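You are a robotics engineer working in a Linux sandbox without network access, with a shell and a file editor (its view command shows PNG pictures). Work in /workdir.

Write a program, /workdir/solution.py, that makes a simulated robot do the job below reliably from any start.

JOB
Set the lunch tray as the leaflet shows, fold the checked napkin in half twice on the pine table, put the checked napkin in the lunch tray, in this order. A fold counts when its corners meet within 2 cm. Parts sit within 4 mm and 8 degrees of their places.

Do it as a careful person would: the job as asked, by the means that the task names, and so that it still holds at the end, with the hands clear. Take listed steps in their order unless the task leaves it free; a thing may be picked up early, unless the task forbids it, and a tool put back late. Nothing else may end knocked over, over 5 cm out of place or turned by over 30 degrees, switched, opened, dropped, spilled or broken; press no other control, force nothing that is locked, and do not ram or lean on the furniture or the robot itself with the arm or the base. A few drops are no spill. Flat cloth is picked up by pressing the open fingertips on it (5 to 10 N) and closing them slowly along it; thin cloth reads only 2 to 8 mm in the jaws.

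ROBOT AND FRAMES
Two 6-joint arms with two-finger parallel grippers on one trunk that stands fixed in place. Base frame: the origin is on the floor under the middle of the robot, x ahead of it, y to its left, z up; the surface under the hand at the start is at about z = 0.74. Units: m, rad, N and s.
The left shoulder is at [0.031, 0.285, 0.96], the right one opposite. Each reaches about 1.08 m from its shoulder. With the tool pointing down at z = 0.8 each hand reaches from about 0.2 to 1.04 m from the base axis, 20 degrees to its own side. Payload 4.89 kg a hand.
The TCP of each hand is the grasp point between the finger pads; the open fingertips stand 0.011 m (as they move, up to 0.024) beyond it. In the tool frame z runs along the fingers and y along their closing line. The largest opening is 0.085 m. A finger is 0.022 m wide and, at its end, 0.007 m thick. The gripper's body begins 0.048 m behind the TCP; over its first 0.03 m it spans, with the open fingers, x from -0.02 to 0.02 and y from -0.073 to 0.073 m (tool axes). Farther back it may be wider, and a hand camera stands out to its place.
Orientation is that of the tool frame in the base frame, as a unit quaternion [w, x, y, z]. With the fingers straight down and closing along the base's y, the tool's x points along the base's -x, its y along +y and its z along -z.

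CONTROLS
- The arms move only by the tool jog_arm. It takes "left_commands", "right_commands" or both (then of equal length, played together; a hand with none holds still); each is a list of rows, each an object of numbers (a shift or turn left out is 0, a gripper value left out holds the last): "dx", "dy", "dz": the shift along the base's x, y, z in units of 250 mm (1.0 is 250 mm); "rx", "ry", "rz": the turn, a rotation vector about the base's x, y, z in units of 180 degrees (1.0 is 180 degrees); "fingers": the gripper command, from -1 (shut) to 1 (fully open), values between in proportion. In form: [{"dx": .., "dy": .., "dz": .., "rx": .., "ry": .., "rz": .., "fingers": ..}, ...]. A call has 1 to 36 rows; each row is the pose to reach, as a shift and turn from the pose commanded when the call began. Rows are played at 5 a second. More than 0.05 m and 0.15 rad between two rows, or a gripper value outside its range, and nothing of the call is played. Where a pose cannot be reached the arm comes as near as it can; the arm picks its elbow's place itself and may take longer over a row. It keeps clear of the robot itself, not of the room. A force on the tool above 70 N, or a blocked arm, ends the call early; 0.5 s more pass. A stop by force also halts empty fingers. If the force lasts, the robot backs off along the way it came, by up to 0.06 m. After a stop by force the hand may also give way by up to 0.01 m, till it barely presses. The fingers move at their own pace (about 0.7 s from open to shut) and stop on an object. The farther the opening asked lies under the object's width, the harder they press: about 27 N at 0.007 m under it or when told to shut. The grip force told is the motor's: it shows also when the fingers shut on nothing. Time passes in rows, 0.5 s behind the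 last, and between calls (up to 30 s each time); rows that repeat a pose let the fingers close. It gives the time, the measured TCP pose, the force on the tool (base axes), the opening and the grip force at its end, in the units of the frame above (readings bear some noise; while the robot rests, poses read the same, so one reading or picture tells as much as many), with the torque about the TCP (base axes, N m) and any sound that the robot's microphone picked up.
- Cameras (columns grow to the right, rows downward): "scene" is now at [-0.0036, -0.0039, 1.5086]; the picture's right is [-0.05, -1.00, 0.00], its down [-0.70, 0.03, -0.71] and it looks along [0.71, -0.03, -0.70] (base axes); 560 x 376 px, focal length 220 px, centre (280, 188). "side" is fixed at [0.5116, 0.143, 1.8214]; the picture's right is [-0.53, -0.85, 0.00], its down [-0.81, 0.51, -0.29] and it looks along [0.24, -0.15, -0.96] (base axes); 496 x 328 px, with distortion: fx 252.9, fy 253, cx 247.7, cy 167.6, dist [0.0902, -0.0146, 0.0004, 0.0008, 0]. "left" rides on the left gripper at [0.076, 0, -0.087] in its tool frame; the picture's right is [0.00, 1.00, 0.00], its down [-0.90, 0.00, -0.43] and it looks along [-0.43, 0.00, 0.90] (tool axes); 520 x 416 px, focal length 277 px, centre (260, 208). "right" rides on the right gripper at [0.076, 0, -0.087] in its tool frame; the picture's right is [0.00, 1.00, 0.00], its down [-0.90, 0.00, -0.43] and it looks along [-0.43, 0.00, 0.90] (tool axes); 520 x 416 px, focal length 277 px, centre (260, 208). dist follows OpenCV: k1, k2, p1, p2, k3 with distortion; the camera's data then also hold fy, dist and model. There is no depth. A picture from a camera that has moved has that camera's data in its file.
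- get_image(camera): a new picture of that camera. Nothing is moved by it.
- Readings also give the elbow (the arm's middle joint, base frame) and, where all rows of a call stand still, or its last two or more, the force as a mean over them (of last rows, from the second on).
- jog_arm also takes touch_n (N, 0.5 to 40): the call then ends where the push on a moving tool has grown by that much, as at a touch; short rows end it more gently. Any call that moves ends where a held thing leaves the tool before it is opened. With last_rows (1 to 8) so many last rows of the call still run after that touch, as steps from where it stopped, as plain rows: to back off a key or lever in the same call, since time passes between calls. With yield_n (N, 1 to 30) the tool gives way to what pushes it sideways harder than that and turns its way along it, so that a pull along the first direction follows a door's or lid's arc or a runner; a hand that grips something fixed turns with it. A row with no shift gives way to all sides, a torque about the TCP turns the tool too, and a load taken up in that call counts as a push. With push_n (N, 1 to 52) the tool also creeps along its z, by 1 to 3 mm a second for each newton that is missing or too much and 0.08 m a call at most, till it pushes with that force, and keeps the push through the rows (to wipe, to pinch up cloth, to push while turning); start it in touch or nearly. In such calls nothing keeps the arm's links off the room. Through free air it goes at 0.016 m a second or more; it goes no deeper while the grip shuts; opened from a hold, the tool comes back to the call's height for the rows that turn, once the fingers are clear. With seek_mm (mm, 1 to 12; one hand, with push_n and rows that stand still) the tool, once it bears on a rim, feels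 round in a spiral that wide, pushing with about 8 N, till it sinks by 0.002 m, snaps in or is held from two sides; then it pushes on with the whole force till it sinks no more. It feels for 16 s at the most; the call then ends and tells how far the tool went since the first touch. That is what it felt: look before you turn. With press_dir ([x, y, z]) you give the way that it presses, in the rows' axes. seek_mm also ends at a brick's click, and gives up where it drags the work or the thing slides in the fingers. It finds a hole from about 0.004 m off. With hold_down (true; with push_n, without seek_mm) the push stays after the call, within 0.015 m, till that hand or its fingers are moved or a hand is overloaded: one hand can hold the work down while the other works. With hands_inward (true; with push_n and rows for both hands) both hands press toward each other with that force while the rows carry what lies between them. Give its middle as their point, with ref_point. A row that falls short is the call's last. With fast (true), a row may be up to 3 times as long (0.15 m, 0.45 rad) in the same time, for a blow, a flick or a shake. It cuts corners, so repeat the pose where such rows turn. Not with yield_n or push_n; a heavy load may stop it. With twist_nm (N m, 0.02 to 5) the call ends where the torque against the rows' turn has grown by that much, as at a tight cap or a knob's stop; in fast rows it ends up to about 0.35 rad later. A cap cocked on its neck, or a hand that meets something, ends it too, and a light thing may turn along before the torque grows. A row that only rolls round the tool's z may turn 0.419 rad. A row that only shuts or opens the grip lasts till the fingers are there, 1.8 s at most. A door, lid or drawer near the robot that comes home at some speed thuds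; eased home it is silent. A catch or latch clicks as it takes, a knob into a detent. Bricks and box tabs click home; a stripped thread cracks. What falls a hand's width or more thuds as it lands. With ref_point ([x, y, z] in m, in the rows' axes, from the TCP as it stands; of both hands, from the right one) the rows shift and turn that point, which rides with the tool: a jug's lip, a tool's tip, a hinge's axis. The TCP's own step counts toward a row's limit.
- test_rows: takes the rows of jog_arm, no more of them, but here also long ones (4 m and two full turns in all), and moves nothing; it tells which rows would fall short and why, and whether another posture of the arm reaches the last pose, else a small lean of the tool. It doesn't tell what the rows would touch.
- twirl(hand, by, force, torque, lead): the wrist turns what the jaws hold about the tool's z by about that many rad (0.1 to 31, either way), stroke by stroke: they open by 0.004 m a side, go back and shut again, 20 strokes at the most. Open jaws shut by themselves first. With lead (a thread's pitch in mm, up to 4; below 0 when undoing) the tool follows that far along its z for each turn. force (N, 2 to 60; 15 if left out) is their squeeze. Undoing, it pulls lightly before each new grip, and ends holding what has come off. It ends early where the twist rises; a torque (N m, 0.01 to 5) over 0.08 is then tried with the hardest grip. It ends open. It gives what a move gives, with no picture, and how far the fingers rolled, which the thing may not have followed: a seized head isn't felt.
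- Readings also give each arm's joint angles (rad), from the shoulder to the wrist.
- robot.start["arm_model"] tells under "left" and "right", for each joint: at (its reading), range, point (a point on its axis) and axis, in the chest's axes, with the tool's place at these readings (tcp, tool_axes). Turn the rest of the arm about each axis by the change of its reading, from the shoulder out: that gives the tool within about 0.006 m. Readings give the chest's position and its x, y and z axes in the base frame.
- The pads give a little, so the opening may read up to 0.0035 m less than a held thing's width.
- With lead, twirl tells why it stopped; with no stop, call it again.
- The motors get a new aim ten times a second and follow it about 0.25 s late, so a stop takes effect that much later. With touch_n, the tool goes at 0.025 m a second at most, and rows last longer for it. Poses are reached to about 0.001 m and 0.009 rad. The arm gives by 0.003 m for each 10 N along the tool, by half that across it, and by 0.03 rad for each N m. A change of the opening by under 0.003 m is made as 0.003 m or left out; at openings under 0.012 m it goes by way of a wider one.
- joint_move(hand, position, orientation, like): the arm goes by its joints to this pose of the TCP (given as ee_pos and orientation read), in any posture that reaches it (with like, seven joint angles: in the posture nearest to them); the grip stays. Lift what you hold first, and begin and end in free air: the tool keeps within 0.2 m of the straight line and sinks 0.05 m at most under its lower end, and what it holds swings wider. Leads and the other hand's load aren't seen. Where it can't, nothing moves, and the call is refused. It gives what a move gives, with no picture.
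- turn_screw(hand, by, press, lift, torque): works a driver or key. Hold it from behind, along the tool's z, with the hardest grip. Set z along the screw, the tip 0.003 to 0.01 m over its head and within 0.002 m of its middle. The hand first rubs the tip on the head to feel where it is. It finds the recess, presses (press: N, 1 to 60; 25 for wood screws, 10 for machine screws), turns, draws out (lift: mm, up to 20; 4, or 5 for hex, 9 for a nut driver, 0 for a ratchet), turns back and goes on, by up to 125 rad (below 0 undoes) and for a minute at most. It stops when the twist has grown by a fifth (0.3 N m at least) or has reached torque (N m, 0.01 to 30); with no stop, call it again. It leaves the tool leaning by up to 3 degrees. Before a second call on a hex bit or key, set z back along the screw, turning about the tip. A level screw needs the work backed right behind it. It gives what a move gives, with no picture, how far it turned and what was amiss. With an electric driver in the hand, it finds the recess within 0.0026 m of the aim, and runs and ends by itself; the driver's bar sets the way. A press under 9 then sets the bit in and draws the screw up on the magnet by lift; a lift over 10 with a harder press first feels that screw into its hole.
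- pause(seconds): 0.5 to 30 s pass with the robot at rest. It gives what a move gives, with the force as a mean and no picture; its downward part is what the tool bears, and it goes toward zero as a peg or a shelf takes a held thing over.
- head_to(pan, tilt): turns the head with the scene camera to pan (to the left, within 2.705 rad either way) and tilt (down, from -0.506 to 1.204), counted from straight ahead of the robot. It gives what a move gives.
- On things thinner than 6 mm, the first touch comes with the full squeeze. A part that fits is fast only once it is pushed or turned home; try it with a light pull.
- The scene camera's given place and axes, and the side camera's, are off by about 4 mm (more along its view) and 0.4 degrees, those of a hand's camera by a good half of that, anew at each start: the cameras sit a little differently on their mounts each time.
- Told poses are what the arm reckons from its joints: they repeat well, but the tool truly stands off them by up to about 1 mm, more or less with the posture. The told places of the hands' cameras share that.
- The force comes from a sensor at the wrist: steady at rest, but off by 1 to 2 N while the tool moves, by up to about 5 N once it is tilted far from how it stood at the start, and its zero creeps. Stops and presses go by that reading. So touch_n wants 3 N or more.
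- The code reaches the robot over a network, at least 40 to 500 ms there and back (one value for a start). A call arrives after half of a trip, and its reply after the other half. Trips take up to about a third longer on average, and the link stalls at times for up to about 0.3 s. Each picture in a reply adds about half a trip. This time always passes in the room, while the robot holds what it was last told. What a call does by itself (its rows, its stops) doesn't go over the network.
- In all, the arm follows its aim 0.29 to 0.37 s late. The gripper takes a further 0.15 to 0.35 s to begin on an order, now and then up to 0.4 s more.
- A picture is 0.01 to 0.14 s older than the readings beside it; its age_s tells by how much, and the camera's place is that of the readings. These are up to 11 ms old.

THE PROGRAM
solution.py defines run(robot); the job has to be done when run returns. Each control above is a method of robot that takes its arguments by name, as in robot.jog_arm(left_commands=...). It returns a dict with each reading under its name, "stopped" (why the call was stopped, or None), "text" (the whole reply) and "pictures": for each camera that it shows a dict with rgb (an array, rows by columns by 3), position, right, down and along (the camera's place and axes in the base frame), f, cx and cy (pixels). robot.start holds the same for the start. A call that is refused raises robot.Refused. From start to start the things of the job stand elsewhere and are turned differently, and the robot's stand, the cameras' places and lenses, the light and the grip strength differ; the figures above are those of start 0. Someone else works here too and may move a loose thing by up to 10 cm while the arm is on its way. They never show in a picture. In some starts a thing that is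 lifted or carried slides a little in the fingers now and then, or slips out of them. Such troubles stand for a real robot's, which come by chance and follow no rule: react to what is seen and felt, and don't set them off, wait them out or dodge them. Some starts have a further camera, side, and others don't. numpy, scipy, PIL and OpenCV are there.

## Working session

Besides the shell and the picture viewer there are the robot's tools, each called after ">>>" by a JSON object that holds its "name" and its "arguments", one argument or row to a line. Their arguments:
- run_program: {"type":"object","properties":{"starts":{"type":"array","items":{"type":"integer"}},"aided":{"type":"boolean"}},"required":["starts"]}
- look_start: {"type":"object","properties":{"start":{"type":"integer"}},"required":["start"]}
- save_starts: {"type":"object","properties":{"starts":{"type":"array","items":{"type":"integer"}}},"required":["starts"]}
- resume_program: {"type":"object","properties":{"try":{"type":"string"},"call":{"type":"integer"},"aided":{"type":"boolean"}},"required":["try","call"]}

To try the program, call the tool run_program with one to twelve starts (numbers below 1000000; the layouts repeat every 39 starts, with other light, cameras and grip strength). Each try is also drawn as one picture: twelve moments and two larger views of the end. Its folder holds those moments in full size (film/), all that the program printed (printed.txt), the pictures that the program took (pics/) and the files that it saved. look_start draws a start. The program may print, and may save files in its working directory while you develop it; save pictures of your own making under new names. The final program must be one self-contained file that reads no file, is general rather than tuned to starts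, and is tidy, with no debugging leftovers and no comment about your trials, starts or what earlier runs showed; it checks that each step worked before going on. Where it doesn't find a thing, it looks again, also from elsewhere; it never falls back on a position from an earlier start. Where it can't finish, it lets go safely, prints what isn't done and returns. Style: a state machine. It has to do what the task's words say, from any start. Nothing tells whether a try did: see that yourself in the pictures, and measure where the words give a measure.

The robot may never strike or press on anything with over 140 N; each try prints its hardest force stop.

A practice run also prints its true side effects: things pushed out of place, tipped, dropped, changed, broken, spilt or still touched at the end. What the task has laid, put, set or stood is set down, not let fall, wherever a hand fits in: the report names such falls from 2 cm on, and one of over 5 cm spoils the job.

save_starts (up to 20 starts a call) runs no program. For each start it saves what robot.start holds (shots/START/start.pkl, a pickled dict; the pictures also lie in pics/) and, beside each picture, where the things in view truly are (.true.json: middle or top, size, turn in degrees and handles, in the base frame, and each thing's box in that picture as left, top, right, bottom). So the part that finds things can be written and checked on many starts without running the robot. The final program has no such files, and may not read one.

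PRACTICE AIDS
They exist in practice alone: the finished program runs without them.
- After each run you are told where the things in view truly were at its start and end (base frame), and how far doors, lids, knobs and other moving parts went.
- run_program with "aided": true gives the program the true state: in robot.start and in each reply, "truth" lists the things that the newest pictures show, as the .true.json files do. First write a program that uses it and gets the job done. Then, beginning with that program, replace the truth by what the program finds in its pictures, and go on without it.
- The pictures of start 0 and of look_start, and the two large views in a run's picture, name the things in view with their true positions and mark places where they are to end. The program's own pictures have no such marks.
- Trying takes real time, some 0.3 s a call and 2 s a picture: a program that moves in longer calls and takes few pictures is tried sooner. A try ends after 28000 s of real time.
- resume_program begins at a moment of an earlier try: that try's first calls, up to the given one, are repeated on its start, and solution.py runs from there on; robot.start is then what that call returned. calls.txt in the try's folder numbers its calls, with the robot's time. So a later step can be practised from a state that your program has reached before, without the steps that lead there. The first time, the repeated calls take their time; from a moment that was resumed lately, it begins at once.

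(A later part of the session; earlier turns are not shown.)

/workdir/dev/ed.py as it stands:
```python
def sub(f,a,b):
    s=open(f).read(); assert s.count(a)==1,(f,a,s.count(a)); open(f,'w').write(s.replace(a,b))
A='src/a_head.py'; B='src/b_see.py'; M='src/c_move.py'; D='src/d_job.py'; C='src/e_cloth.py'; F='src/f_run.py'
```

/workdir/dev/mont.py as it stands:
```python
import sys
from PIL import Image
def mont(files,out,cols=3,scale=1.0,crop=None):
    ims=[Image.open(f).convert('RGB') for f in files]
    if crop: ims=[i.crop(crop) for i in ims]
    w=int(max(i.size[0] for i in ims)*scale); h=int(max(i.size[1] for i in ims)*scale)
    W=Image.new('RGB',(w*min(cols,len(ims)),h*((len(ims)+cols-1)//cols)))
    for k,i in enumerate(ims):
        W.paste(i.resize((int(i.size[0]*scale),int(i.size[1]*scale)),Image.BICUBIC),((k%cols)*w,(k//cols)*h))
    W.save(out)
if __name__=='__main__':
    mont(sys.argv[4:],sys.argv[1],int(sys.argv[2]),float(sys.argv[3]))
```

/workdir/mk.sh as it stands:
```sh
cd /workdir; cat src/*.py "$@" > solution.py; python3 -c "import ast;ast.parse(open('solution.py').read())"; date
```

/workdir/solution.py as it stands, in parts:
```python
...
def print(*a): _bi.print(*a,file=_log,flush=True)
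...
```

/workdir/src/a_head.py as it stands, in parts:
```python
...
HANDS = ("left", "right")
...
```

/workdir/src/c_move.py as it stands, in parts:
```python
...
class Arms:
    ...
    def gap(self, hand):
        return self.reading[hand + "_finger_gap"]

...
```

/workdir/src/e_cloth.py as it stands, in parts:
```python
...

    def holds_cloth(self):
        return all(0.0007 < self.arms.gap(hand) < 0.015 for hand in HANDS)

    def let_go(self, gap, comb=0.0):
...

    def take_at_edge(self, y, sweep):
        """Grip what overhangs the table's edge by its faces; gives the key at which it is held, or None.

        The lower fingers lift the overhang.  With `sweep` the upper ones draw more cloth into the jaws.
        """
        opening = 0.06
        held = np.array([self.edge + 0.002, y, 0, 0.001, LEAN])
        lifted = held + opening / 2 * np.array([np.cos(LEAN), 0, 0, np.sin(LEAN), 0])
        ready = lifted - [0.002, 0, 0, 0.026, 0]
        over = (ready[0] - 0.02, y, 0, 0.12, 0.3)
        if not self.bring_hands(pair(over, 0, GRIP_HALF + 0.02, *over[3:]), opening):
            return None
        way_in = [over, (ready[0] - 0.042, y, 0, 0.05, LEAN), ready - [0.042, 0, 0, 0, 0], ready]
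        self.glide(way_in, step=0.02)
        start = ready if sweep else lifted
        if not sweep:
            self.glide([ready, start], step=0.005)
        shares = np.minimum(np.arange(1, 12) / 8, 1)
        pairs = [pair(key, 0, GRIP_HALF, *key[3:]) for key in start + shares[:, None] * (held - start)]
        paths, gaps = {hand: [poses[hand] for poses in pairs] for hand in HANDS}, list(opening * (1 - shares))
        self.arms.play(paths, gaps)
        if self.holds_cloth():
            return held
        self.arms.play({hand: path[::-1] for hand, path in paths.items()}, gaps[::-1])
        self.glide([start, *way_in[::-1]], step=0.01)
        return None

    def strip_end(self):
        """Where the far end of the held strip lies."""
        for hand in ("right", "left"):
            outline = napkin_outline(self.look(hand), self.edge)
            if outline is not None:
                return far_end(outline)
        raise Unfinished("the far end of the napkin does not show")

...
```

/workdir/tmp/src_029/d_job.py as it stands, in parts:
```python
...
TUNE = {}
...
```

View /workdir/tmp/m.png

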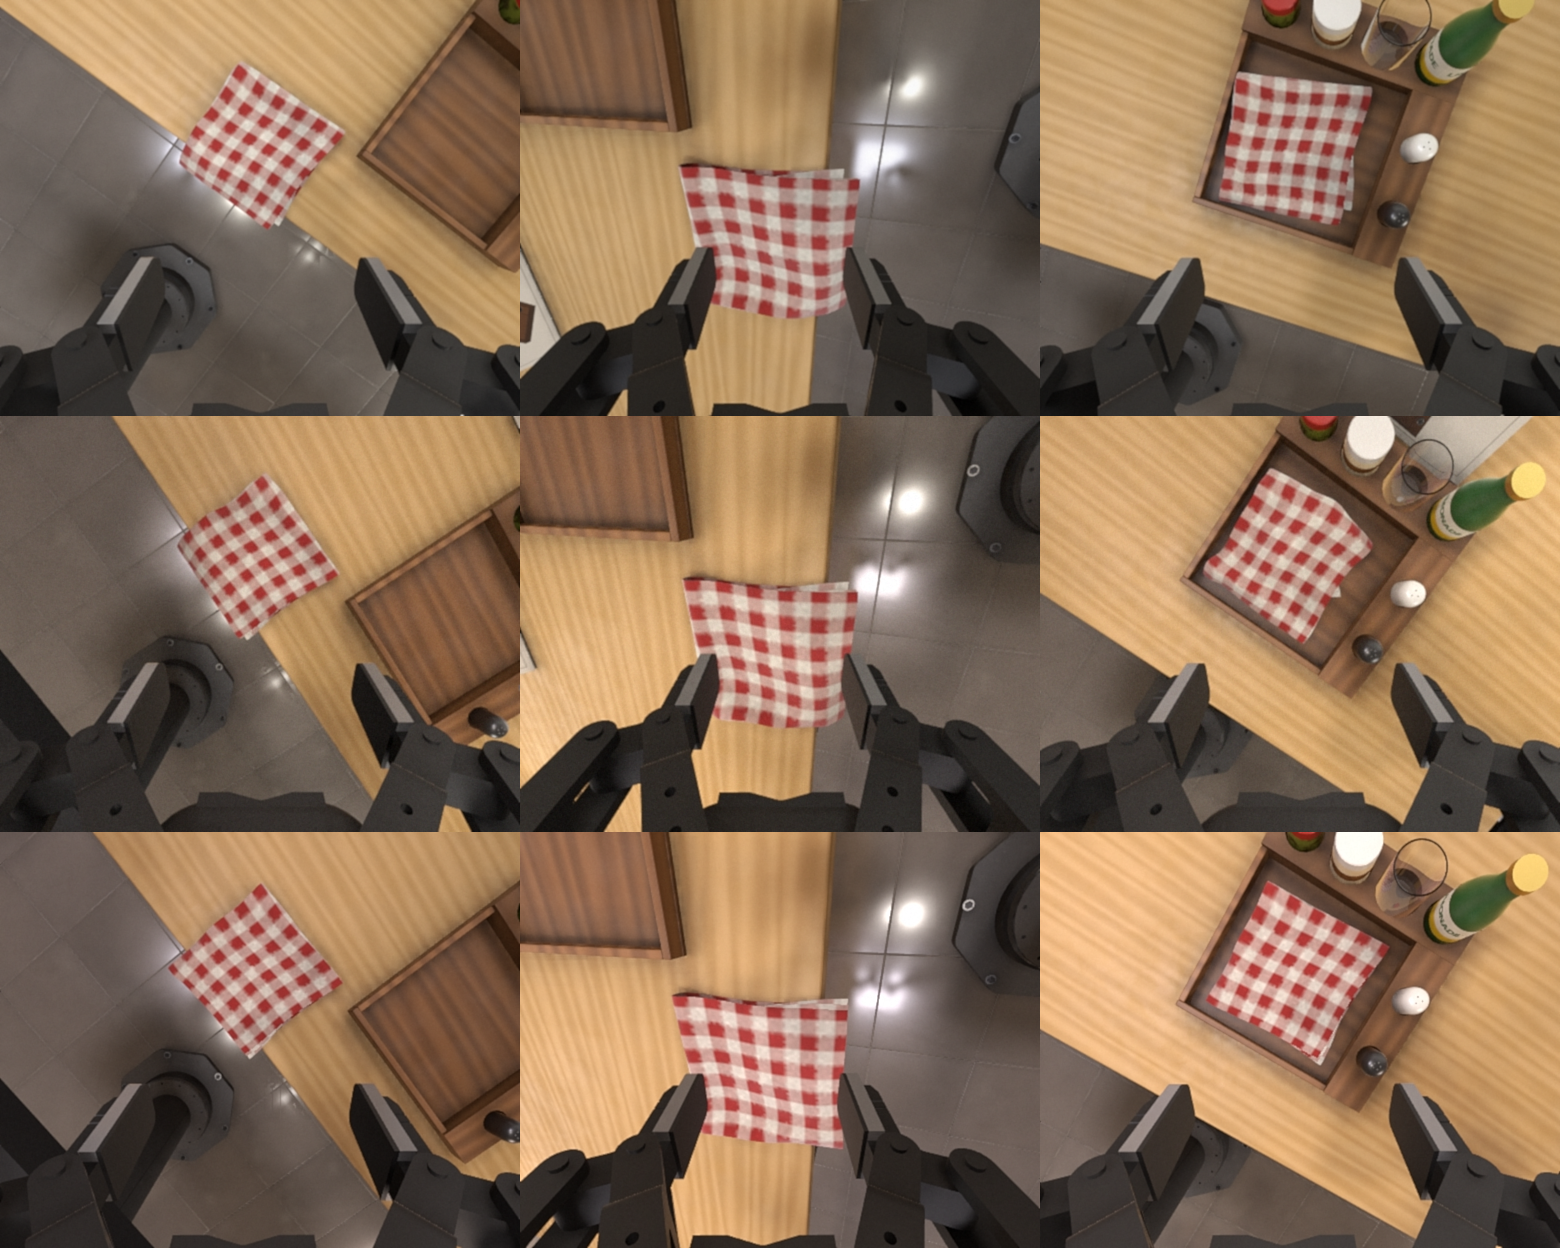

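```bash
cd /workdir && cat dev/resume.py; python3 - <<'EOF'
import sys; sys.path.insert(0,'dev')
from ed import *
s=open('src/e_cloth.py').read()
a=s.index('    def take_at_edge'); b=s.index('    def strip_end')
body=s[a:b].replace('opening = 0.06\n','opening, dip = (0.06, 0.026) if sweep else (TUNE.get("open",0.08), TUNE.get("dip",0.039))\n').replace('[0.002, 0, 0, 0.026, 0]','[0.002, 0, 0, dip, 0]')
import textwrap
open('dev/exp23.py','w').write('\n'+textwrap.dedent(body)+'Job.take_at_edge=take_at_edge\n')
EOF
python3 dev/resume.py runs/050_start2029 CARRY_NAPKIN; sh mk.sh dev/wrap.py dev/exp23.py tmp/resume.py
```

```text
import sys,pickle,base64
K=[k for k in pickle.load(open(sys.argv[1]+'/kept.pkl','rb')) if k['state']==sys.argv[2]][int(sys.argv[3]) if len(sys.argv)>3 else -1]
open('tmp/resume.py','w').write('_RESUME=%r\n'%base64.b64encode(pickle.dumps(K)))
print('call',K['n'])
call 143
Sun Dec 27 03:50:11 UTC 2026
```

>>> {"name": "resume_program", "arguments": {
  "try": "050_start2029",
  "call": 143,
  "aided": true
}}

```text
start 2029: the program ran to its end; ended at 423 s after 20 calls; force stops 0; side effects: none; picture: runs/051_start2029/film.png
truly, at the start (base frame, m): olive jar middle [0.554, -0.02, 0.766], turned -29.0 degrees; tiramisu jar middle [0.531, 0.063, 0.771], turned 170.0 degrees; small glass middle [0.855, -0.295, 0.777], turned 55.0 degrees; lemonade bottle middle [0.617, -0.249, 0.809], turned 132.0 degrees; salt cellar middle [0.57, -0.083, 0.768], turned 156.0 degrees; pepper pot middle [0.534, -0.156, 0.768], turned 136.0 degrees; checked napkin middle [0.714, 0.37, 0.74], its own corners [[0.578, 0.563, 0.741], [0.525, 0.244, 0.741], [0.843, 0.185, 0.741], [0.895, 0.504, 0.741]], 100% lying open; pine table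 top [0.842, 0.18, 0.74], turned -90.0 degrees; lunch tray top [0.713, -0.023, 0.746], turned -90.0 degrees; lunch tray middle [0.744, -0.045, 0.754], turned -90.0 degrees
truly, at the end (base frame, m): olive jar middle [0.848, 0.049, 0.772], turned -78.0 degrees; tiramisu jar middle [0.848, -0.012, 0.777], turned -170.0 degrees; small glass middle [0.848, -0.076, 0.783], turned 110.0 degrees; lemonade bottle middle [0.848, -0.138, 0.815], turned 140.0 degrees; salt cellar middle [0.749, -0.148, 0.774], turned 147.0 degrees; pepper pot middle [0.669, -0.149, 0.774], turned 130.0 degrees; checked napkin middle [0.709, -0.012, 0.753], its own corners [[0.645, -0.104, 0.75], [0.636, -0.1, 0.76], [0.636, -0.1, 0.761], [0.748, 0.027, 0.746]], 26% lying open; pine table top [0.842, 0.18, 0.74], turned -90.0 degrees; lunch tray top [0.713, -0.023, 0.746], turned -90.0 degrees; lunch tray middle [0.744, -0.045, 0.754], turned -90.0 degrees; leaflet middle [1.001, 0.078, 0.873], turned -92.0 degrees
```

```bash
cd /workdir && sed -n '/STATE CARRY/,/RESULT CARRY/p' runs/051_start2029/log.txt | grep -v "fitted\|search_tray" | cut -c1-170; for d in runs/043_start201[678] runs/043_start202[1234]; do sed -n '/STATE CARRY/,/RESULT CARRY/p' $d/log.txt | grep -A6 " l13 .* r13 " | grep "nap\|l11" | head -4| cut -c1-150; echo; done
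```

```text
STATE CARRY_NAPKIN 
  #144 t360 r9 [0.6996, -0.0858, 1.0538] F[-0.3, -0.3, 0.8] g0.0851  
      nap (-20 114 -1) (-27 121 -4) (-28 123 -4) (-12 122 -1) spread 16
  #145 picture right
  #146 t369 r36 [0.4855, 0.1251, 0.9043] F[0.4, 0.9, 1.0] g0.0801  
  #147 t370 r2 [0.4854, 0.1249, 0.883] F[-0.5, 0.3, 1.2] g0.0801  
  #148 picture right
    still_there True
  #149 t376 l17 [0.4856, 0.2788, 0.8833] F[-0.3, -0.3, 1.2] g0.0804  
  #150 t380 l14 [0.4978, 0.2583, 0.7467] F[-0.5, -1.0, 0.6] g0.0804 r14 [0.4975, 0.1448, 0.746] F[-0.3, 1.1, 0.4] g0.0801  
  #151 t382 l9 [0.4994, 0.2586, 0.7852] F[-0.2, -1.1, -0.4] g0.0804 r9 [0.4993, 0.1451, 0.7849] F[-0.4, 0.8, 0.0] g0.0801  
      nap (-14 116 22) (-20 124 29) (-21 125 30) (-8 123 15) spread 20
  #152 t386 l11 [0.4694, 0.2587, 0.7626] F[2.1, -0.9, 8.8] g0.0053 r11 [0.4696, 0.1447, 0.761] F[1.5, 0.7, 4.2] g0.0031  
      nap (-8 116 12) (-13 124 19) (-12 124 22) (2 124 1) spread 25
  #153 t394 l35 [0.7755, 0.0358, 0.9513] F[-0.4, -0.8, 0.1] g0.0031 r35 [0.7755, -0.0775, 0.9509] F[-0.2, 0.5, 0.2] g0.0025  
      nap (296 -106 202) (293 -98 209) (293 -98 212) (292 45 80) spread 195
  #154 t399 l18 [0.6505, 0.0359, 0.7799] F[0.9, -1.0, 2.3] g0.0036 r18 [0.6513, -0.0778, 0.7789] F[0.7, 0.5, 1.2] g0.0025  
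      nap (161 -93 25) (168 -98 37) (169 -98 40) (266 27 6) spread 162
  #155 t401 l3 [0.6504, 0.0358, 0.7799] F[-0.2, -0.6, 0.6] g0.0204 r3 [0.6513, -0.0778, 0.7789] F[-0.2, 0.5, 0.7] g0.0196  
      nap (159 -97 15) (161 -97 35) (161 -97 36) (266 27 6) spread 165
  #156 t403 l6 [0.632, 0.0363, 0.8091] F[0.2, -1.1, 0.3] g0.0204 r6 [0.6328, -0.0774, 0.8089] F[0.0, 0.9, 0.2] g0.0196  
      nap (162 -104 11) (154 -99 21) (153 -99 22) (266 27 6) spread 170
  #157 t405 l4 [0.6539, 0.0361, 0.9096] F[0.0, -0.9, 0.0] g0.0204 r4 [0.654, -0.0778, 0.9088] F[0.0, 0.9, 0.1] g0.0196  
RESULT CARRY_NAPKIN (163 -104 10) (154 -100 20) (154 -100 21) (266 27 6) spread 170
      nap (-15 20 23) (-12 22 22) (-11 22 23) (-9 27 17) spread 11
  #161 t422 l11 [0.6211, 0.1585, 0.7642] F[3.2, 0.0, 10.2] g0.0040 r11 [0.6207, 0.0458, 0.7645] F[4.5, 0.8, 10.5] g0.0032  
      nap (-13 20 26) (-10 23 25) (-10 22 26) (-7 28 17) spread 13
      nap (295 -204 212) (297 -202 211) (297 -202 212) (299 -196 203) spread 13

      nap (-20 -34 0) (-21 -31 0) (-20 -30 1) (-14 -26 -1) spread 10
      nap (-16 -33 23) (-16 -29 24) (-15 -28 25) (-10 -24 16) spread 13
  #161 t380 l11 [0.6211, 0.1056, 0.7637] F[3.6, -0.6, 8.9] g0.0039 r11 [0.62, -0.0086, 0.7642] F[3.0, 0.3, 8.7] g0.0031  
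      nap (-15 -32 25) (-16 -29 27) (-15 -28 28) (-8 -24 17) spread 14

      nap (-15 119 22) (-16 122 23) (-15 122 24) (-8 126 15) spread 12
  #160 t360 l11 [0.5696, 0.2607, 0.7626] F[0.3, 2.0, 7.6] g0.0045 r11 [0.5692, 0.1457, 0.7629] F[0.3, 0.5, 3.4] g0.0036  
      nap (-13 119 22) (-14 122 24) (-13 122 25) (-7 126 13) spread 14
      nap (295 -105 211) (295 -102 214) (296 -102 215) (299 -98 202) spread 14

      nap (-14 -33 22) (-14 -31 23) (-15 -31 25) (-7 -28 14) spread 14
  #157 t341 l11 [0.4706, 0.1045, 0.762] F[0.6, 1.8, 9.8] g0.0048 r11 [0.4702, -0.0089, 0.7619] F[-1.4, 0.7, 5.8] g0.0032  
      nap (-13 -32 21) (-13 -31 22) (-13 -31 24) (-4 -28 11) spread 16
      nap (293 -253 210) (293 -252 211) (294 -252 213) (299 -249 199) spread 15

      nap (-15 -33 23) (-13 -31 23) (-12 -26 24) (-8 -28 15) spread 12
  #150 t336 l11 [0.5213, 0.1051, 0.7642] F[2.8, 1.8, 9.1] g0.0036 r11 [0.5205, -0.0073, 0.7617] F[3.7, -2.4, 5.5] g0.0032  
      nap (-12 -33 21) (-11 -31 21) (-11 -26 22) (-5 -27 12) spread 13
      nap (294 -255 211) (296 -253 210) (296 -248 211) (300 -250 200) spread 13

      nap (-20 64 -1) (-21 66 2) (-20 65 4) (-15 71 -5) spread 12
      nap (-13 63 21) (-14 66 22) (-12 65 22) (-10 72 17) spread 10
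  #162 t354 l11 [0.5208, 0.2035, 0.7642] F[3.2, 1.4, 11.7] g0.0041 r11 [0.521, 0.0893, 0.7636] F[3.3, -1.3, 10.2] g0.0030  
      nap (-14 64 26) (-13 66 27) (-12 64 27) (-9 73 19) spread 12

      nap (-19 -39 0) (-20 -38 0) (-19 -37 1) (-15 -31 -1) spread 9
      nap (-15 -38 24) (-15 -37 25) (-14 -36 25) (-11 -29 18) spread 12
  #161 t342 l11 [0.5717, 0.1024, 0.7624] F[0.8, -1.5, 5.9] g0.0040 r11 [0.5723, -0.0103, 0.7642] F[2.2, -1.6, 10.2] g0.0032  
      nap (-12 -37 25) (-10 -36 27) (-9 -35 28) (-8 -29 18) spread 12
```

```bash
cd /workdir && python3 - <<'EOF'
import sys; sys.path.insert(0,'dev')
from ed import *
sub(C,'''    def holds_cloth(self):
        return all(0.0007 < self.arms.gap(hand) < 0.015 for hand in HANDS)
''','''    def holds_cloth(self, bunched=True):
        """Whether both hands hold cloth; unless it may be `bunched`, it has to lie flat in the jaws."""
        return all(0.0007 < self.arms.gap(hand) < (0.015 if bunched else 0.007) for hand in HANDS)
''')
sub(C,'''        if self.holds_cloth():
            return held
''','''        if self.holds_cloth(bunched=sweep):
            return held
''')
EOF
sh mk.sh dev/wrap.py tmp/resume.py
```

```text
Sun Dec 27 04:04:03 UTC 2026
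```

>>> {"name": "resume_program", "arguments": {
  "try": "050_start2029",
  "call": 143,
  "aided": true
}}

```text
start 2029: the program ran to its end; ended at 473 s after 34 calls; force stops 0; side effects: none; picture: runs/052_start2029/film.png
truly, at the start (base frame, m): olive jar middle [0.554, -0.02, 0.766], turned -29.0 degrees; tiramisu jar middle [0.531, 0.063, 0.771], turned 170.0 degrees; small glass middle [0.855, -0.295, 0.777], turned 55.0 degrees; lemonade bottle middle [0.617, -0.249, 0.809], turned 132.0 degrees; salt cellar middle [0.57, -0.083, 0.768], turned 156.0 degrees; pepper pot middle [0.534, -0.156, 0.768], turned 136.0 degrees; checked napkin middle [0.714, 0.37, 0.74], its own corners [[0.578, 0.563, 0.741], [0.525, 0.244, 0.741], [0.843, 0.185, 0.741], [0.895, 0.504, 0.741]], 100% lying open; pine table top [0.842, 0.18, 0.74], turned -90.0 degrees; lunch tray top [0.713, -0.023, 0.746], turned -90.0 degrees; lunch tray middle [0.744, -0.045, 0.754], turned -90.0 degrees
truly, at the end (base frame, m): olive jar middle [0.848, 0.049, 0.772], turned -78.0 degrees; tiramisu jar middle [0.848, -0.012, 0.777], turned -170.0 degrees; small glass middle [0.848, -0.076, 0.783], turned 110.0 degrees; lemonade bottle middle [0.848, -0.138, 0.815], turned 140.0 degrees; salt cellar middle [0.749, -0.148, 0.774], turned 147.0 degrees; pepper pot middle [0.669, -0.149, 0.774], turned 130.0 degrees; checked napkin middle [0.703, -0.018, 0.75], its own corners [[0.64, -0.105, 0.748], [0.624, -0.098, 0.747], [0.624, -0.098, 0.75], [0.649, -0.099, 0.747]], 27% lying open; pine table top [0.842, 0.18, 0.74], turned -90.0 degrees; lunch tray top [0.713, -0.023, 0.746], turned -90.0 degrees; lunch tray middle [0.744, -0.045, 0.754],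 turned -90.0 degrees; leaflet middle [1.001, 0.078, 0.873], turned -92.0 degrees
```

```bash
cd /workdir && grep -v "fitted\|search_tray\|picture\|pocket\|measure" runs/052_start2029/log.txt | cut -c1-160 | grep -v "^  #.* [lr][0-9]* [^r]*$" | head -70
```

```text
TUNE {}
STATE SURVEY 
STATE CARRY_NAPKIN 
      nap (-20 114 -1) (-27 121 -4) (-28 123 -4) (-12 122 -1) spread 16
    still_there True
      nap (-17 116 1) (-16 122 -5) (-18 124 -3) (-10 123 1) spread 10
      nap (-11 116 20) (-14 123 23) (-15 124 27) (-7 123 14) spread 15
      nap (-11 116 12) (-17 127 19) (-19 125 20) (-6 123 6) spread 19
      nap (-9 115 17) (-16 126 25) (-18 125 29) (-3 122 10) spread 24
      nap (-15 115 1) (-22 124 -10) (-30 124 -6) (-7 122 0) spread 24
RESULT CARRY_NAPKIN (-15 115 1) (-22 124 -10) (-30 124 -6) (-7 122 0) spread 24
STATE FIND_NAPKIN 
    sheet Sheet([[484, 283], [484, 119], [618, 129], [601, 291]] L0.1258 W0.1635 yaw0.068 fill0.90) 2
RESULT FIND_NAPKIN (-15 115 1) (-22 124 -10) (-30 124 -6) (-7 122 0) spread 24
STATE CARRY_NAPKIN 
    still_there True
      nap (-15 115 1) (-11 123 -11) (-13 123 -9) (-7 122 0) spread 15
      nap (-6 116 23) (-11 124 15) (-12 124 18) (-5 122 11) spread 13
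      nap (-8 118 17) (-5 124 12) (-8 124 14) (-3 124 9) spread 11
      nap (296 -105 205) (298 -98 200) (296 -99 203) (300 -99 197) spread 11
      nap (172 -104 33) (173 -98 28) (171 -98 31) (175 -98 24) spread 11
      nap (166 -105 28) (165 -98 25) (165 -98 28) (170 -98 19) spread 12
      nap (158 -105 8) (142 -98 7) (142 -98 10) (167 -99 7) spread 25
RESULT CARRY_NAPKIN (158 -105 8) (142 -98 7) (142 -98 10) (167 -99 7) spread 25
STATE CHECK_NAPKIN 
    sheet Sheet([[618, 72], [613, -102], [796, -94], [776, 78]] L0.1708 W0.1732 yaw0.043 fill0.88) 2
RESULT CHECK_NAPKIN (158 -105 8) (142 -98 7) (142 -98 10) (167 -99 7) spread 25
STATE CHECK_TRAY 
STATE NEXT_PART 
END
```

```bash
cd /workdir && sh mk.sh && rm -rf tmp/src_053 && cp -r src tmp/src_053 && awk 'length>120{print NR": "length}' solution.py; grep -n "truth\|open(\|print(" solution.py; wc -l solution.py; md5sum solution.py; python3 -c "print(3007%39)"; ls runs/052_start2029
```

```text
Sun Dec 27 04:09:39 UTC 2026
1392:        print(f"Stopped: {trouble}.  Not done: {'; '.join(job.undone())}.")
1394 solution.py
a26f26c3367c753e26358f96cde3d9ad  solution.py
4
calls.txt
film
film.png
kept.pkl
log.txt
pics
printed.txt
shots.json
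solution.py
```

>>> {"name": "run_program", "arguments": {
  "starts": [3007,3008,3009,3010,3011,3012,3013,3014,3015,3016,3017,3018]
}}

```text
start 3007: the program ran to its end; ended at 426 s after 187 calls; force stops 0; side effects: none; picture: runs/053_start3007/film.png
truly, at the start (base frame, m): olive jar middle [0.563, -0.043, 0.766], turned -111.0 degrees; tiramisu jar middle [0.584, 0.066, 0.771], turned 125.0 degrees; small glass middle [0.746, -0.319, 0.777], turned -148.0 degrees; lemonade bottle middle [0.881, -0.256, 0.809], turned -165.0 degrees; salt cellar middle [0.621, -0.066, 0.768], turned -88.0 degrees; pepper pot middle [0.7, -0.234, 0.768], turned 63.0 degrees; checked napkin middle [0.794, 0.347, 0.74], its own corners [[0.645, 0.531, 0.741], [0.614, 0.209, 0.741], [0.935, 0.171, 0.741], [0.966, 0.493, 0.741]], 100% lying open; pine table top [0.892, 0.18, 0.74], turned -90.0 degrees; lunch tray top [0.763, -0.023, 0.746], turned -90.0 degrees; lunch tray middle [0.794, -0.045, 0.754], turned -90.0 degrees
truly, at the end (base frame, m): olive jar middle [0.9, 0.048, 0.772], turned 144.0 degrees; tiramisu jar middle [0.898, -0.012, 0.777], turned 111.0 degrees; small glass middle [0.899, -0.077, 0.783], turned -94.0 degrees; lemonade bottle middle [0.899, -0.138, 0.815], turned -157.0 degrees; salt cellar middle [0.8, -0.15, 0.774], turned -98.0 degrees; pepper pot middle [0.72, -0.15, 0.774], turned 70.0 degrees; checked napkin middle [0.759, -0.022, 0.75], its own corners [[0.677, -0.104, 0.748], [0.686, -0.103, 0.749], [0.686, -0.102, 0.75], [0.688, -0.097, 0.747]], 27% lying open; pine table top [0.892, 0.18, 0.74], turned -90.0 degrees; lunch tray top [0.763, -0.023, 0.746], turned -90.0 degrees; lunch tray middle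 [0.794, -0.045, 0.754], turned -90.0 degrees; leaflet middle [1.065, 0.09, 0.873], turned -85.0 degrees

start 3008: the program ran to its end; ended at 408 s after 177 calls; force stops 0; side effects: none; picture: runs/053_start3008/film.png
truly, at the start (base frame, m): olive jar middle [0.705, -0.045, 0.766], turned 41.0 degrees; tiramisu jar middle [0.696, -0.162, 0.771], turned 2.0 degrees; small glass middle [0.749, -0.422, 0.777], turned -67.0 degrees; lemonade bottle middle [0.74, -0.329, 0.809], turned 175.0 degrees; salt cellar middle [0.837, -0.384, 0.768], turned 131.0 degrees; pepper pot middle [0.941, -0.312, 0.768], turned -166.0 degrees; checked napkin middle [0.879, 0.206, 0.74], its own corners [[0.677, 0.329, 0.741], [0.756, 0.015, 0.741], [1.07, 0.088, 0.741], [0.991, 0.401, 0.741]], 100% lying open; pine table top [0.992, 0.08, 0.74], turned -90.0 degrees; lunch tray top [0.863, -0.123, 0.746], turned -90.0 degrees; lunch tray middle [0.894, -0.145, 0.754], turned -90.0 degrees
truly, at the end (base frame, m): olive jar middle [0.999, -0.051, 0.772], turned -40.0 degrees; tiramisu jar middle [0.999, -0.112, 0.777], turned 37.0 degrees; small glass middle [0.999, -0.175, 0.783], turned -40.0 degrees; lemonade bottle middle [0.998, -0.237, 0.815], turned -177.0 degrees; salt cellar middle [0.899, -0.249, 0.774], turned 141.0 degrees; pepper pot middle [0.818, -0.25, 0.774], turned 152.0 degrees; checked napkin middle [0.863, -0.123, 0.749], its own corners [[0.781, -0.204, 0.748], [0.786, -0.204, 0.749], [0.788, -0.2, 0.75], [0.793, -0.198, 0.747]], 27% lying open; pine table top [0.992, 0.08, 0.74], turned -90.0 degrees; lunch tray top [0.863, -0.123, 0.746], turned -90.0 degrees; lunch tray middle [0.894, -0.145, 0.754], turned -90.0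 degrees; leaflet middle [1.194, -0.011, 0.873], turned -99.0 degrees

start 3009: the program ran to its end; ended at 391 s after 160 calls; force stops 0; side effects: none; picture: runs/053_start3009/film.png
truly, at the start (base frame, m): olive jar middle [0.689, -0.285, 0.766], turned -69.0 degrees; tiramisu jar middle [0.698, -0.13, 0.771], turned -162.0 degrees; small glass middle [0.704, -0.372, 0.777], turned -97.0 degrees; lemonade bottle middle [1.004, -0.46, 0.809], turned 180.0 degrees; salt cellar middle [0.878, -0.46, 0.768], turned 176.0 degrees; pepper pot middle [0.69, -0.464, 0.768], turned -78.0 degrees; checked napkin middle [0.842, 0.132, 0.74], its own corners [[0.652, 0.272, 0.741], [0.701, -0.047, 0.741], [1.021, -0.005, 0.741], [0.972, 0.315, 0.741]], 100% lying open; pine table top [0.992, -0.02, 0.74], turned -90.0 degrees; lunch tray top [0.863, -0.223, 0.746], turned -90.0 degrees
truly, at the end (base frame, m): olive jar middle [0.999, -0.152, 0.772], turned -135.0 degrees; tiramisu jar middle [0.998, -0.212, 0.777], turned -124.0 degrees; small glass middle [0.999, -0.276, 0.783], turned -37.0 degrees; lemonade bottle middle [0.998, -0.336, 0.815], turned -173.0 degrees; salt cellar middle [0.9, -0.349, 0.774], turned -176.0 degrees; pepper pot middle [0.82, -0.348, 0.774], turned -65.0 degrees; checked napkin middle [0.858, -0.223, 0.75], its own corners [[0.779, -0.304, 0.748], [0.786, -0.305, 0.748], [0.789, -0.306, 0.749], [0.786, -0.299, 0.747]], 27% lying open; pine table top [0.992, -0.02, 0.74], turned -90.0 degrees; lunch tray top [0.863, -0.223, 0.746], turned -90.0 degrees; lunch tray middle [0.894, -0.245, 0.754], turned -90.0 degrees

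start 3010: the program ran to its end; ended at 513 s after 211 calls; force stops 0; side effects: none; picture: runs/053_start3010/film.png
truly, at the start (base frame, m): olive jar middle [0.664, -0.081, 0.766], turned 2.0 degrees; tiramisu jar middle [0.621, 0.027, 0.771], turned -172.0 degrees; small glass middle [0.753, -0.282, 0.777], turned -161.0 degrees; lemonade bottle middle [0.645, -0.305, 0.809], turned 139.0 degrees; salt cellar middle [0.788, -0.362, 0.768], turned -26.0 degrees; pepper pot middle [1.029, -0.296, 0.768], turned -88.0 degrees; checked napkin middle [0.819, 0.268, 0.74], its own corners [[0.63, 0.41, 0.741], [0.677, 0.091, 0.741], [0.997, 0.131, 0.741], [0.95, 0.451, 0.741]], 100% lying open; pine table top [0.942, 0.13, 0.74], turned -90.0 degrees; lunch tray top [0.813, -0.073, 0.746], turned -90.0 degrees
truly, at the end (base frame, m): olive jar middle [0.949, -0.001, 0.772], turned 2.0 degrees; tiramisu jar middle [0.948, -0.062, 0.777], turned -84.0 degrees; small glass middle [0.948, -0.126, 0.783], turned 164.0 degrees; lemonade bottle middle [0.949, -0.187, 0.815], turned 148.0 degrees; salt cellar middle [0.849, -0.199, 0.774], turned -13.0 degrees; pepper pot middle [0.769, -0.2, 0.774], turned -82.0 degrees; checked napkin middle [0.81, -0.073, 0.749], its own corners [[0.727, -0.155, 0.748], [0.731, -0.151, 0.749], [0.737, -0.15, 0.75], [0.736, -0.147, 0.747]], 27% lying open; pine table top [0.942, 0.13, 0.74], turned -90.0 degrees; lunch tray top [0.813, -0.073, 0.746], turned -90.0 degrees; lunch tray middle [0.844, -0.095, 0.754], turned -90.0 degrees

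start 3011: the program ran to its end; ended at 451 s after 173 calls; force stops 0; side effects: none; picture: runs/053_start3011/film.png
truly, at the start (base frame, m): olive jar middle [0.846, -0.286, 0.766], turned 148.0 degrees; tiramisu jar middle [0.658, 0.0, 0.771], turned -97.0 degrees; small glass middle [0.692, -0.254, 0.777], turned 95.0 degrees; lemonade bottle middle [0.729, -0.342, 0.809], turned -99.0 degrees; salt cellar middle [0.943, -0.252, 0.768], turned -84.0 degrees; pepper pot middle [0.605, -0.19, 0.768], turned 132.0 degrees; checked napkin middle [0.782, 0.301, 0.74], its own corners [[0.617, 0.468, 0.741], [0.616, 0.145, 0.741], [0.939, 0.139, 0.741], [0.939, 0.462, 0.741]], 100% lying open; pine table top [0.942, 0.18, 0.74], turned -90.0 degrees; lunch tray top [0.813, -0.023, 0.746], turned -90.0 degrees; lunch tray middle [0.844, -0.045, 0.754], turned -90.0 degrees
truly, at the end (base frame, m): olive jar middle [0.948, 0.049, 0.772], turned 122.0 degrees; tiramisu jar middle [0.948, -0.012, 0.777], turned -69.0 degrees; small glass middle [0.949, -0.075, 0.783], turned 146.0 degrees; lemonade bottle middle [0.949, -0.138, 0.815], turned -84.0 degrees; salt cellar middle [0.849, -0.148, 0.774], turned -76.0 degrees; pepper pot middle [0.77, -0.149, 0.774], turned 134.0 degrees; checked napkin middle [0.815, -0.022, 0.749], its own corners [[0.735, -0.106, 0.747], [0.74, -0.107, 0.748], [0.728, -0.084, 0.753], [0.753, -0.103, 0.747]], 27% lying open; pine table top [0.942, 0.18, 0.74], turned -90.0 degrees; lunch tray top [0.813, -0.023, 0.746], turned -90.0 degrees; lunch tray middle [0.844, -0.045, 0.754], turned -90.0 degrees

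start 3012: the program ran to its end; ended at 400 s after 160 calls; force stops 0; side effects: none; picture: runs/053_start3012/film.png
truly, at the start (base frame, m): olive jar middle [0.664, -0.434, 0.766], turned 159.0 degrees; tiramisu jar middle [0.646, -0.243, 0.771], turned -2.0 degrees; small glass middle [0.723, -0.342, 0.777], turned 23.0 degrees; lemonade bottle middle [0.861, -0.354, 0.809], turned -94.0 degrees; salt cellar middle [0.936, -0.471, 0.768], turned -146.0 degrees; pepper pot middle [0.649, -0.147, 0.768], turned -162.0 degrees; checked napkin middle [0.773, 0.222, 0.74], its own corners [[0.61, 0.392, 0.741], [0.605, 0.069, 0.741], [0.928, 0.059, 0.741], [0.932, 0.382, 0.741]], 100% lying open; pine table top [0.942, 0.08, 0.74], turned -90.0 degrees; lunch tray top [0.813, -0.123, 0.746], turned -90.0 degrees; lunch tray middle [0.844, -0.145, 0.754], turned -90.0 degrees
truly, at the end (base frame, m): olive jar middle [0.949, -0.051, 0.772], turned -171.0 degrees; tiramisu jar middle [0.949, -0.113, 0.777], turned 47.0 degrees; small glass middle [0.948, -0.176, 0.783], turned 82.0 degrees; lemonade bottle middle [0.948, -0.239, 0.815], turned -86.0 degrees; salt cellar middle [0.849, -0.249, 0.774], turned -132.0 degrees; pepper pot middle [0.769, -0.25, 0.774], turned -172.0 degrees; checked napkin middle [0.812, -0.122, 0.749], its own corners [[0.728, -0.204, 0.748], [0.74, -0.205, 0.748], [0.741, -0.202, 0.749], [0.739, -0.198, 0.747]], 27% lying open; pine table top [0.942, 0.08, 0.74], turned -90.0 degrees; lunch tray top [0.813, -0.123, 0.746], turned -90.0 degrees; lunch tray middle [0.844, -0.145, 0.754], turned -90.0 degrees

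start 3013: the program ran to its end; ended at 389 s after 172 calls; force stops 0; side effects: none; picture: runs/053_start3013/film.png
truly, at the start (base frame, m): olive jar middle [0.597, -0.218, 0.766], turned 28.0 degrees; tiramisu jar middle [0.592, -0.079, 0.771], turned -93.0 degrees; small glass middle [0.947, -0.442, 0.777], turned -53.0 degrees; lemonade bottle middle [0.748, -0.38, 0.809], turned -124.0 degrees; salt cellar middle [0.579, -0.332, 0.768], turned 92.0 degrees; pepper pot middle [0.817, -0.476, 0.768], turned -53.0 degrees; checked napkin middle [0.737, 0.18, 0.74], its own corners [[0.543, 0.314, 0.741], [0.602, -0.004, 0.741], [0.921, 0.05, 0.741], [0.861, 0.367, 0.741]], 100% lying open; pine table top [0.892, 0.03, 0.74], turned -90.0 degrees; lunch tray top [0.763, -0.173, 0.746], turned -90.0 degrees
truly, at the end (base frame, m): olive jar middle [0.9, -0.1, 0.772], turned 35.0 degrees; tiramisu jar middle [0.899, -0.162, 0.777], turned -57.0 degrees; small glass middle [0.9, -0.225, 0.783], turned 13.0 degrees; lemonade bottle middle [0.899, -0.288, 0.815], turned -116.0 degrees; salt cellar middle [0.799, -0.297, 0.774], turned 92.0 degrees; pepper pot middle [0.72, -0.299, 0.774], turned -40.0 degrees; checked napkin middle [0.763, -0.172, 0.749], its own corners [[0.681, -0.255, 0.748], [0.689, -0.253, 0.749], [0.69, -0.253, 0.75], [0.693, -0.249, 0.747]], 27% lying open; pine table top [0.892, 0.03, 0.74], turned -90.0 degrees; lunch tray top [0.763, -0.173, 0.746], turned -90.0 degrees; lunch tray middle [0.794, -0.195, 0.754], turned -90.0 degrees

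start 3014: the program ran to its end; ended at 360 s after 160 calls; force stops 0; side effects: none; picture: runs/053_start3014/film.png
truly, at the start (base frame, m): olive jar middle [0.631, -0.333, 0.766], turned -105.0 degrees; tiramisu jar middle [0.596, -0.091, 0.771], turned -83.0 degrees; small glass middle [0.777, -0.394, 0.777], turned 115.0 degrees; lemonade bottle middle [0.899, -0.452, 0.809], turned 117.0 degrees; salt cellar middle [0.9, -0.365, 0.768], turned 26.0 degrees; pepper pot middle [0.604, -0.178, 0.768], turned 105.0 degrees; checked napkin middle [0.773, 0.235, 0.74], its own corners [[0.584, 0.376, 0.741], [0.632, 0.057, 0.741], [0.952, 0.099, 0.741], [0.903, 0.419, 0.741]], 100% lying open; pine table top [0.892, 0.08, 0.74], turned -90.0 degrees; lunch tray top [0.763, -0.123, 0.746], turned -90.0 degrees; lunch tray middle [0.794, -0.145, 0.754], turned -90.0 degrees
truly, at the end (base frame, m): olive jar middle [0.899, -0.051, 0.772], turned -83.0 degrees; tiramisu jar middle [0.899, -0.112, 0.777], turned -72.0 degrees; small glass middle [0.899, -0.176, 0.783], turned 177.0 degrees; lemonade bottle middle [0.897, -0.236, 0.815], turned 131.0 degrees; salt cellar middle [0.799, -0.249, 0.774], turned 35.0 degrees; pepper pot middle [0.719, -0.249, 0.774], turned 98.0 degrees; checked napkin middle [0.76, -0.122, 0.749], its own corners [[0.676, -0.205, 0.748], [0.686, -0.204, 0.748], [0.689, -0.202, 0.75], [0.688, -0.198, 0.747]], 27% lying open; pine table top [0.892, 0.08, 0.74], turned -90.0 degrees; lunch tray top [0.763, -0.123, 0.746], turned -90.0 degrees; lunch tray middle [0.794, -0.145, 0.754], turned -90.0 degrees

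start 3015: the program ran to its end; ended at 415 s after 185 calls; force stops 0; side effects: none; picture: runs/053_start3015/film.png
truly, at the start (base frame, m): olive jar middle [0.698, -0.07, 0.766], turned -90.0 degrees; tiramisu jar middle [0.706, -0.006, 0.771], turned -104.0 degrees; small glass middle [0.761, -0.367, 0.777], turned 0.0 degrees; lemonade bottle middle [0.853, -0.308, 0.809], turned 100.0 degrees; salt cellar middle [0.931, -0.274, 0.768], turned -76.0 degrees; pepper pot middle [0.695, -0.166, 0.768], turned 124.0 degrees; checked napkin middle [0.874, 0.277, 0.74], its own corners [[0.759, 0.484, 0.741], [0.673, 0.172, 0.741], [0.982, 0.079, 0.741], [1.069, 0.391, 0.741]], 100% lying open; pine table top [0.992, 0.13, 0.74], turned -90.0 degrees; lunch tray top [0.863, -0.073, 0.746], turned -90.0 degrees; lunch tray middle [0.894, -0.095, 0.754], turned -90.0 degrees
truly, at the end (base frame, m): olive jar middle [0.998, -0.001, 0.772], turned -163.0 degrees; tiramisu jar middle [0.999, -0.062, 0.777], turned -90.0 degrees; small glass middle [0.998, -0.126, 0.783], turned 57.0 degrees; lemonade bottle middle [1.0, -0.187, 0.815], turned 109.0 degrees; salt cellar middle [0.9, -0.2, 0.774], turned -69.0 degrees; pepper pot middle [0.82, -0.2, 0.774], turned 115.0 degrees; checked napkin middle [0.859, -0.072, 0.75], its own corners [[0.777, -0.153, 0.748], [0.789, -0.156, 0.748], [0.792, -0.151, 0.75], [0.789, -0.15, 0.747]], 27% lying open; pine table top [0.992, 0.13, 0.74], turned -90.0 degrees; lunch tray top [0.863, -0.073, 0.746], turned -90.0 degrees; lunch tray middle [0.894, -0.095, 0.754], turned -90.0 degrees

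start 3016: the program ran to its end; ended at 514 s after 206 calls; force stops 0; side effects: none; picture: runs/053_start3016/film.png
truly, at the start (base frame, m): olive jar middle [0.658, 0.061, 0.766], turned -59.0 degrees; tiramisu jar middle [0.656, -0.19, 0.771], turned -35.0 degrees; small glass middle [0.906, -0.266, 0.777], turned 177.0 degrees; lemonade bottle middle [0.748, -0.327, 0.809], turned -121.0 degrees; salt cellar middle [0.971, -0.281, 0.768], turned -143.0 degrees; pepper pot middle [0.741, -0.237, 0.768], turned -125.0 degrees; checked napkin middle [0.825, 0.338, 0.74], its own corners [[0.628, 0.468, 0.741], [0.695, 0.152, 0.741], [1.012, 0.213, 0.741], [0.944, 0.529, 0.741]], 100% lying open; pine table top [0.942, 0.18, 0.74], turned -90.0 degrees; lunch tray top [0.813, -0.023, 0.746], turned -90.0 degrees; lunch tray middle [0.844, -0.045, 0.754], turned -90.0 degrees
truly, at the end (base frame, m): olive jar middle [0.948, 0.05, 0.772], turned -67.0 degrees; tiramisu jar middle [0.949, -0.012, 0.777], turned 12.0 degrees; small glass middle [0.949, -0.075, 0.783], turned -132.0 degrees; lemonade bottle middle [0.948, -0.137, 0.815], turned -107.0 degrees; salt cellar middle [0.85, -0.149, 0.774], turned -139.0 degrees; pepper pot middle [0.769, -0.149, 0.774], turned -118.0 degrees; checked napkin middle [0.812, -0.022, 0.749], its own corners [[0.731, -0.106, 0.748], [0.734, -0.102, 0.749], [0.739, -0.101, 0.75], [0.74, -0.097, 0.747]], 27% lying open; pine table top [0.942, 0.18, 0.74], turned -90.0 degrees; lunch tray top [0.813, -0.023, 0.746], turned -90.0 degrees; lunch tray middle [0.844, -0.045, 0.754], turned -90.0 degrees

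start 3017: the program ran to its end; ended at 395 s after 160 calls; force stops 0; side effects: none; picture: runs/053_start3017/film.png
truly, at the start (base frame, m): olive jar middle [0.643, -0.15, 0.766], turned -24.0 degrees; tiramisu jar middle [0.733, -0.526, 0.771], turned -43.0 degrees; small glass middle [0.682, -0.435, 0.777], turned 12.0 degrees; lemonade bottle middle [0.861, -0.543, 0.809], turned 162.0 degrees; salt cellar middle [0.969, -0.423, 0.768], turned 113.0 degrees; pepper pot middle [0.9, -0.421, 0.768], turned 61.0 degrees; checked napkin middle [0.784, 0.123, 0.74], its own corners [[0.591, 0.259, 0.741], [0.648, -0.059, 0.741], [0.967, -0.008, 0.741], [0.909, 0.31, 0.741]], 100% lying open; pine table top [0.942, -0.02, 0.74], turned -90.0 degrees; lunch tray top [0.813, -0.223, 0.746], turned -90.0 degrees; lunch tray middle [0.844, -0.245, 0.754], turned -90.0 degrees
truly, at the end (base frame, m): olive jar middle [0.949, -0.151, 0.772], turned -27.0 degrees; tiramisu jar middle [0.948, -0.213, 0.777], turned 29.0 degrees; small glass middle [0.949, -0.275, 0.783], turned 79.0 degrees; lemonade bottle middle [0.947, -0.339, 0.815], turned 177.0 degrees; salt cellar middle [0.85, -0.349, 0.774], turned 88.0 degrees; pepper pot middle [0.769, -0.349, 0.774], turned 64.0 degrees; checked napkin middle [0.811, -0.222, 0.749], its own corners [[0.727, -0.304, 0.747], [0.737, -0.303, 0.748], [0.737, -0.298, 0.749], [0.741, -0.301, 0.747]], 27% lying open; pine table top [0.942, -0.02, 0.74], turned -90.0 degrees; lunch tray top [0.813, -0.223, 0.746], turned -90.0 degrees; lunch tray middle [0.844, -0.245, 0.754], turned -90.0 degrees

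start 3018: the program ran to its end; ended at 418 s after 173 calls; force stops 0; side effects: none; picture: runs/053_start3018/film.png
truly, at the start (base frame, m): olive jar middle [0.654, 0.051, 0.766], turned -82.0 degrees; tiramisu jar middle [0.619, -0.144, 0.771], turned -15.0 degrees; small glass middle [0.646, -0.315, 0.777], turned 114.0 degrees; lemonade bottle middle [0.823, -0.358, 0.809], turned 42.0 degrees; salt cellar middle [0.771, -0.273, 0.768], turned 55.0 degrees; pepper pot middle [0.635, -0.233, 0.768], turned -136.0 degrees; checked napkin middle [0.813, 0.28, 0.74], its own corners [[0.683, 0.477, 0.741], [0.62, 0.16, 0.741], [0.936, 0.092, 0.741], [0.998, 0.409, 0.741]], 100% lying open; pine table top [0.942, 0.13, 0.74], turned -90.0 degrees; lunch tray top [0.813, -0.073, 0.746], turned -90.0 degrees; lunch tray middle [0.844, -0.095, 0.754], turned -90.0 degrees
truly, at the end (base frame, m): olive jar middle [0.949, 0.0, 0.772], turned -91.0 degrees; tiramisu jar middle [0.949, -0.062, 0.777], turned -1.0 degrees; small glass middle [0.949, -0.124, 0.783], turned 141.0 degrees; lemonade bottle middle [0.948, -0.188, 0.815], turned 54.0 degrees; salt cellar middle [0.85, -0.199, 0.774], turned 61.0 degrees; pepper pot middle [0.77, -0.199, 0.774], turned -104.0 degrees; checked napkin middle [0.811, -0.073, 0.749], its own corners [[0.727, -0.154, 0.748], [0.735, -0.153, 0.749], [0.739, -0.152, 0.75], [0.739, -0.148, 0.747]], 27% lying open; pine table top [0.942, 0.13, 0.74], turned -90.0 degrees; lunch tray top [0.813, -0.073, 0.746], turned -90.0 degrees; lunch tray middle [0.844, -0.095, 0.754], turned -90.0 degrees; leaflet middle [1.132, 0.055, 0.873], turned -84.0 degrees
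```

```bash
cd /workdir && cat runs/053_*/printed.txt; ls runs/053_start3011/pics/*right.png | tail -14 | tr '\n' ' '; python3 dev/mont.py tmp/m.png 4 0.9 $(ls runs/053_start3011/pics/*right.png | tail -12)
```

```text
runs/053_start3011/pics/130_right.png runs/053_start3011/pics/140_right.png runs/053_start3011/pics/143_right.png runs/053_start3011/pics/157_right.png runs/053_start3011/pics/159_right.png runs/053_start3011/pics/165_right.png runs/053_start3011/pics/167_right.png runs/053_start3011/pics/176_right.png runs/053_start3011/pics/178_right.png runs/053_start3011/pics/187_right.png runs/053_start3011/pics/189_right.png runs/053_start3011/pics/193_right.png runs/053_start3011/pics/208_right.png runs/053_start3011/pics/210_right.png 
```

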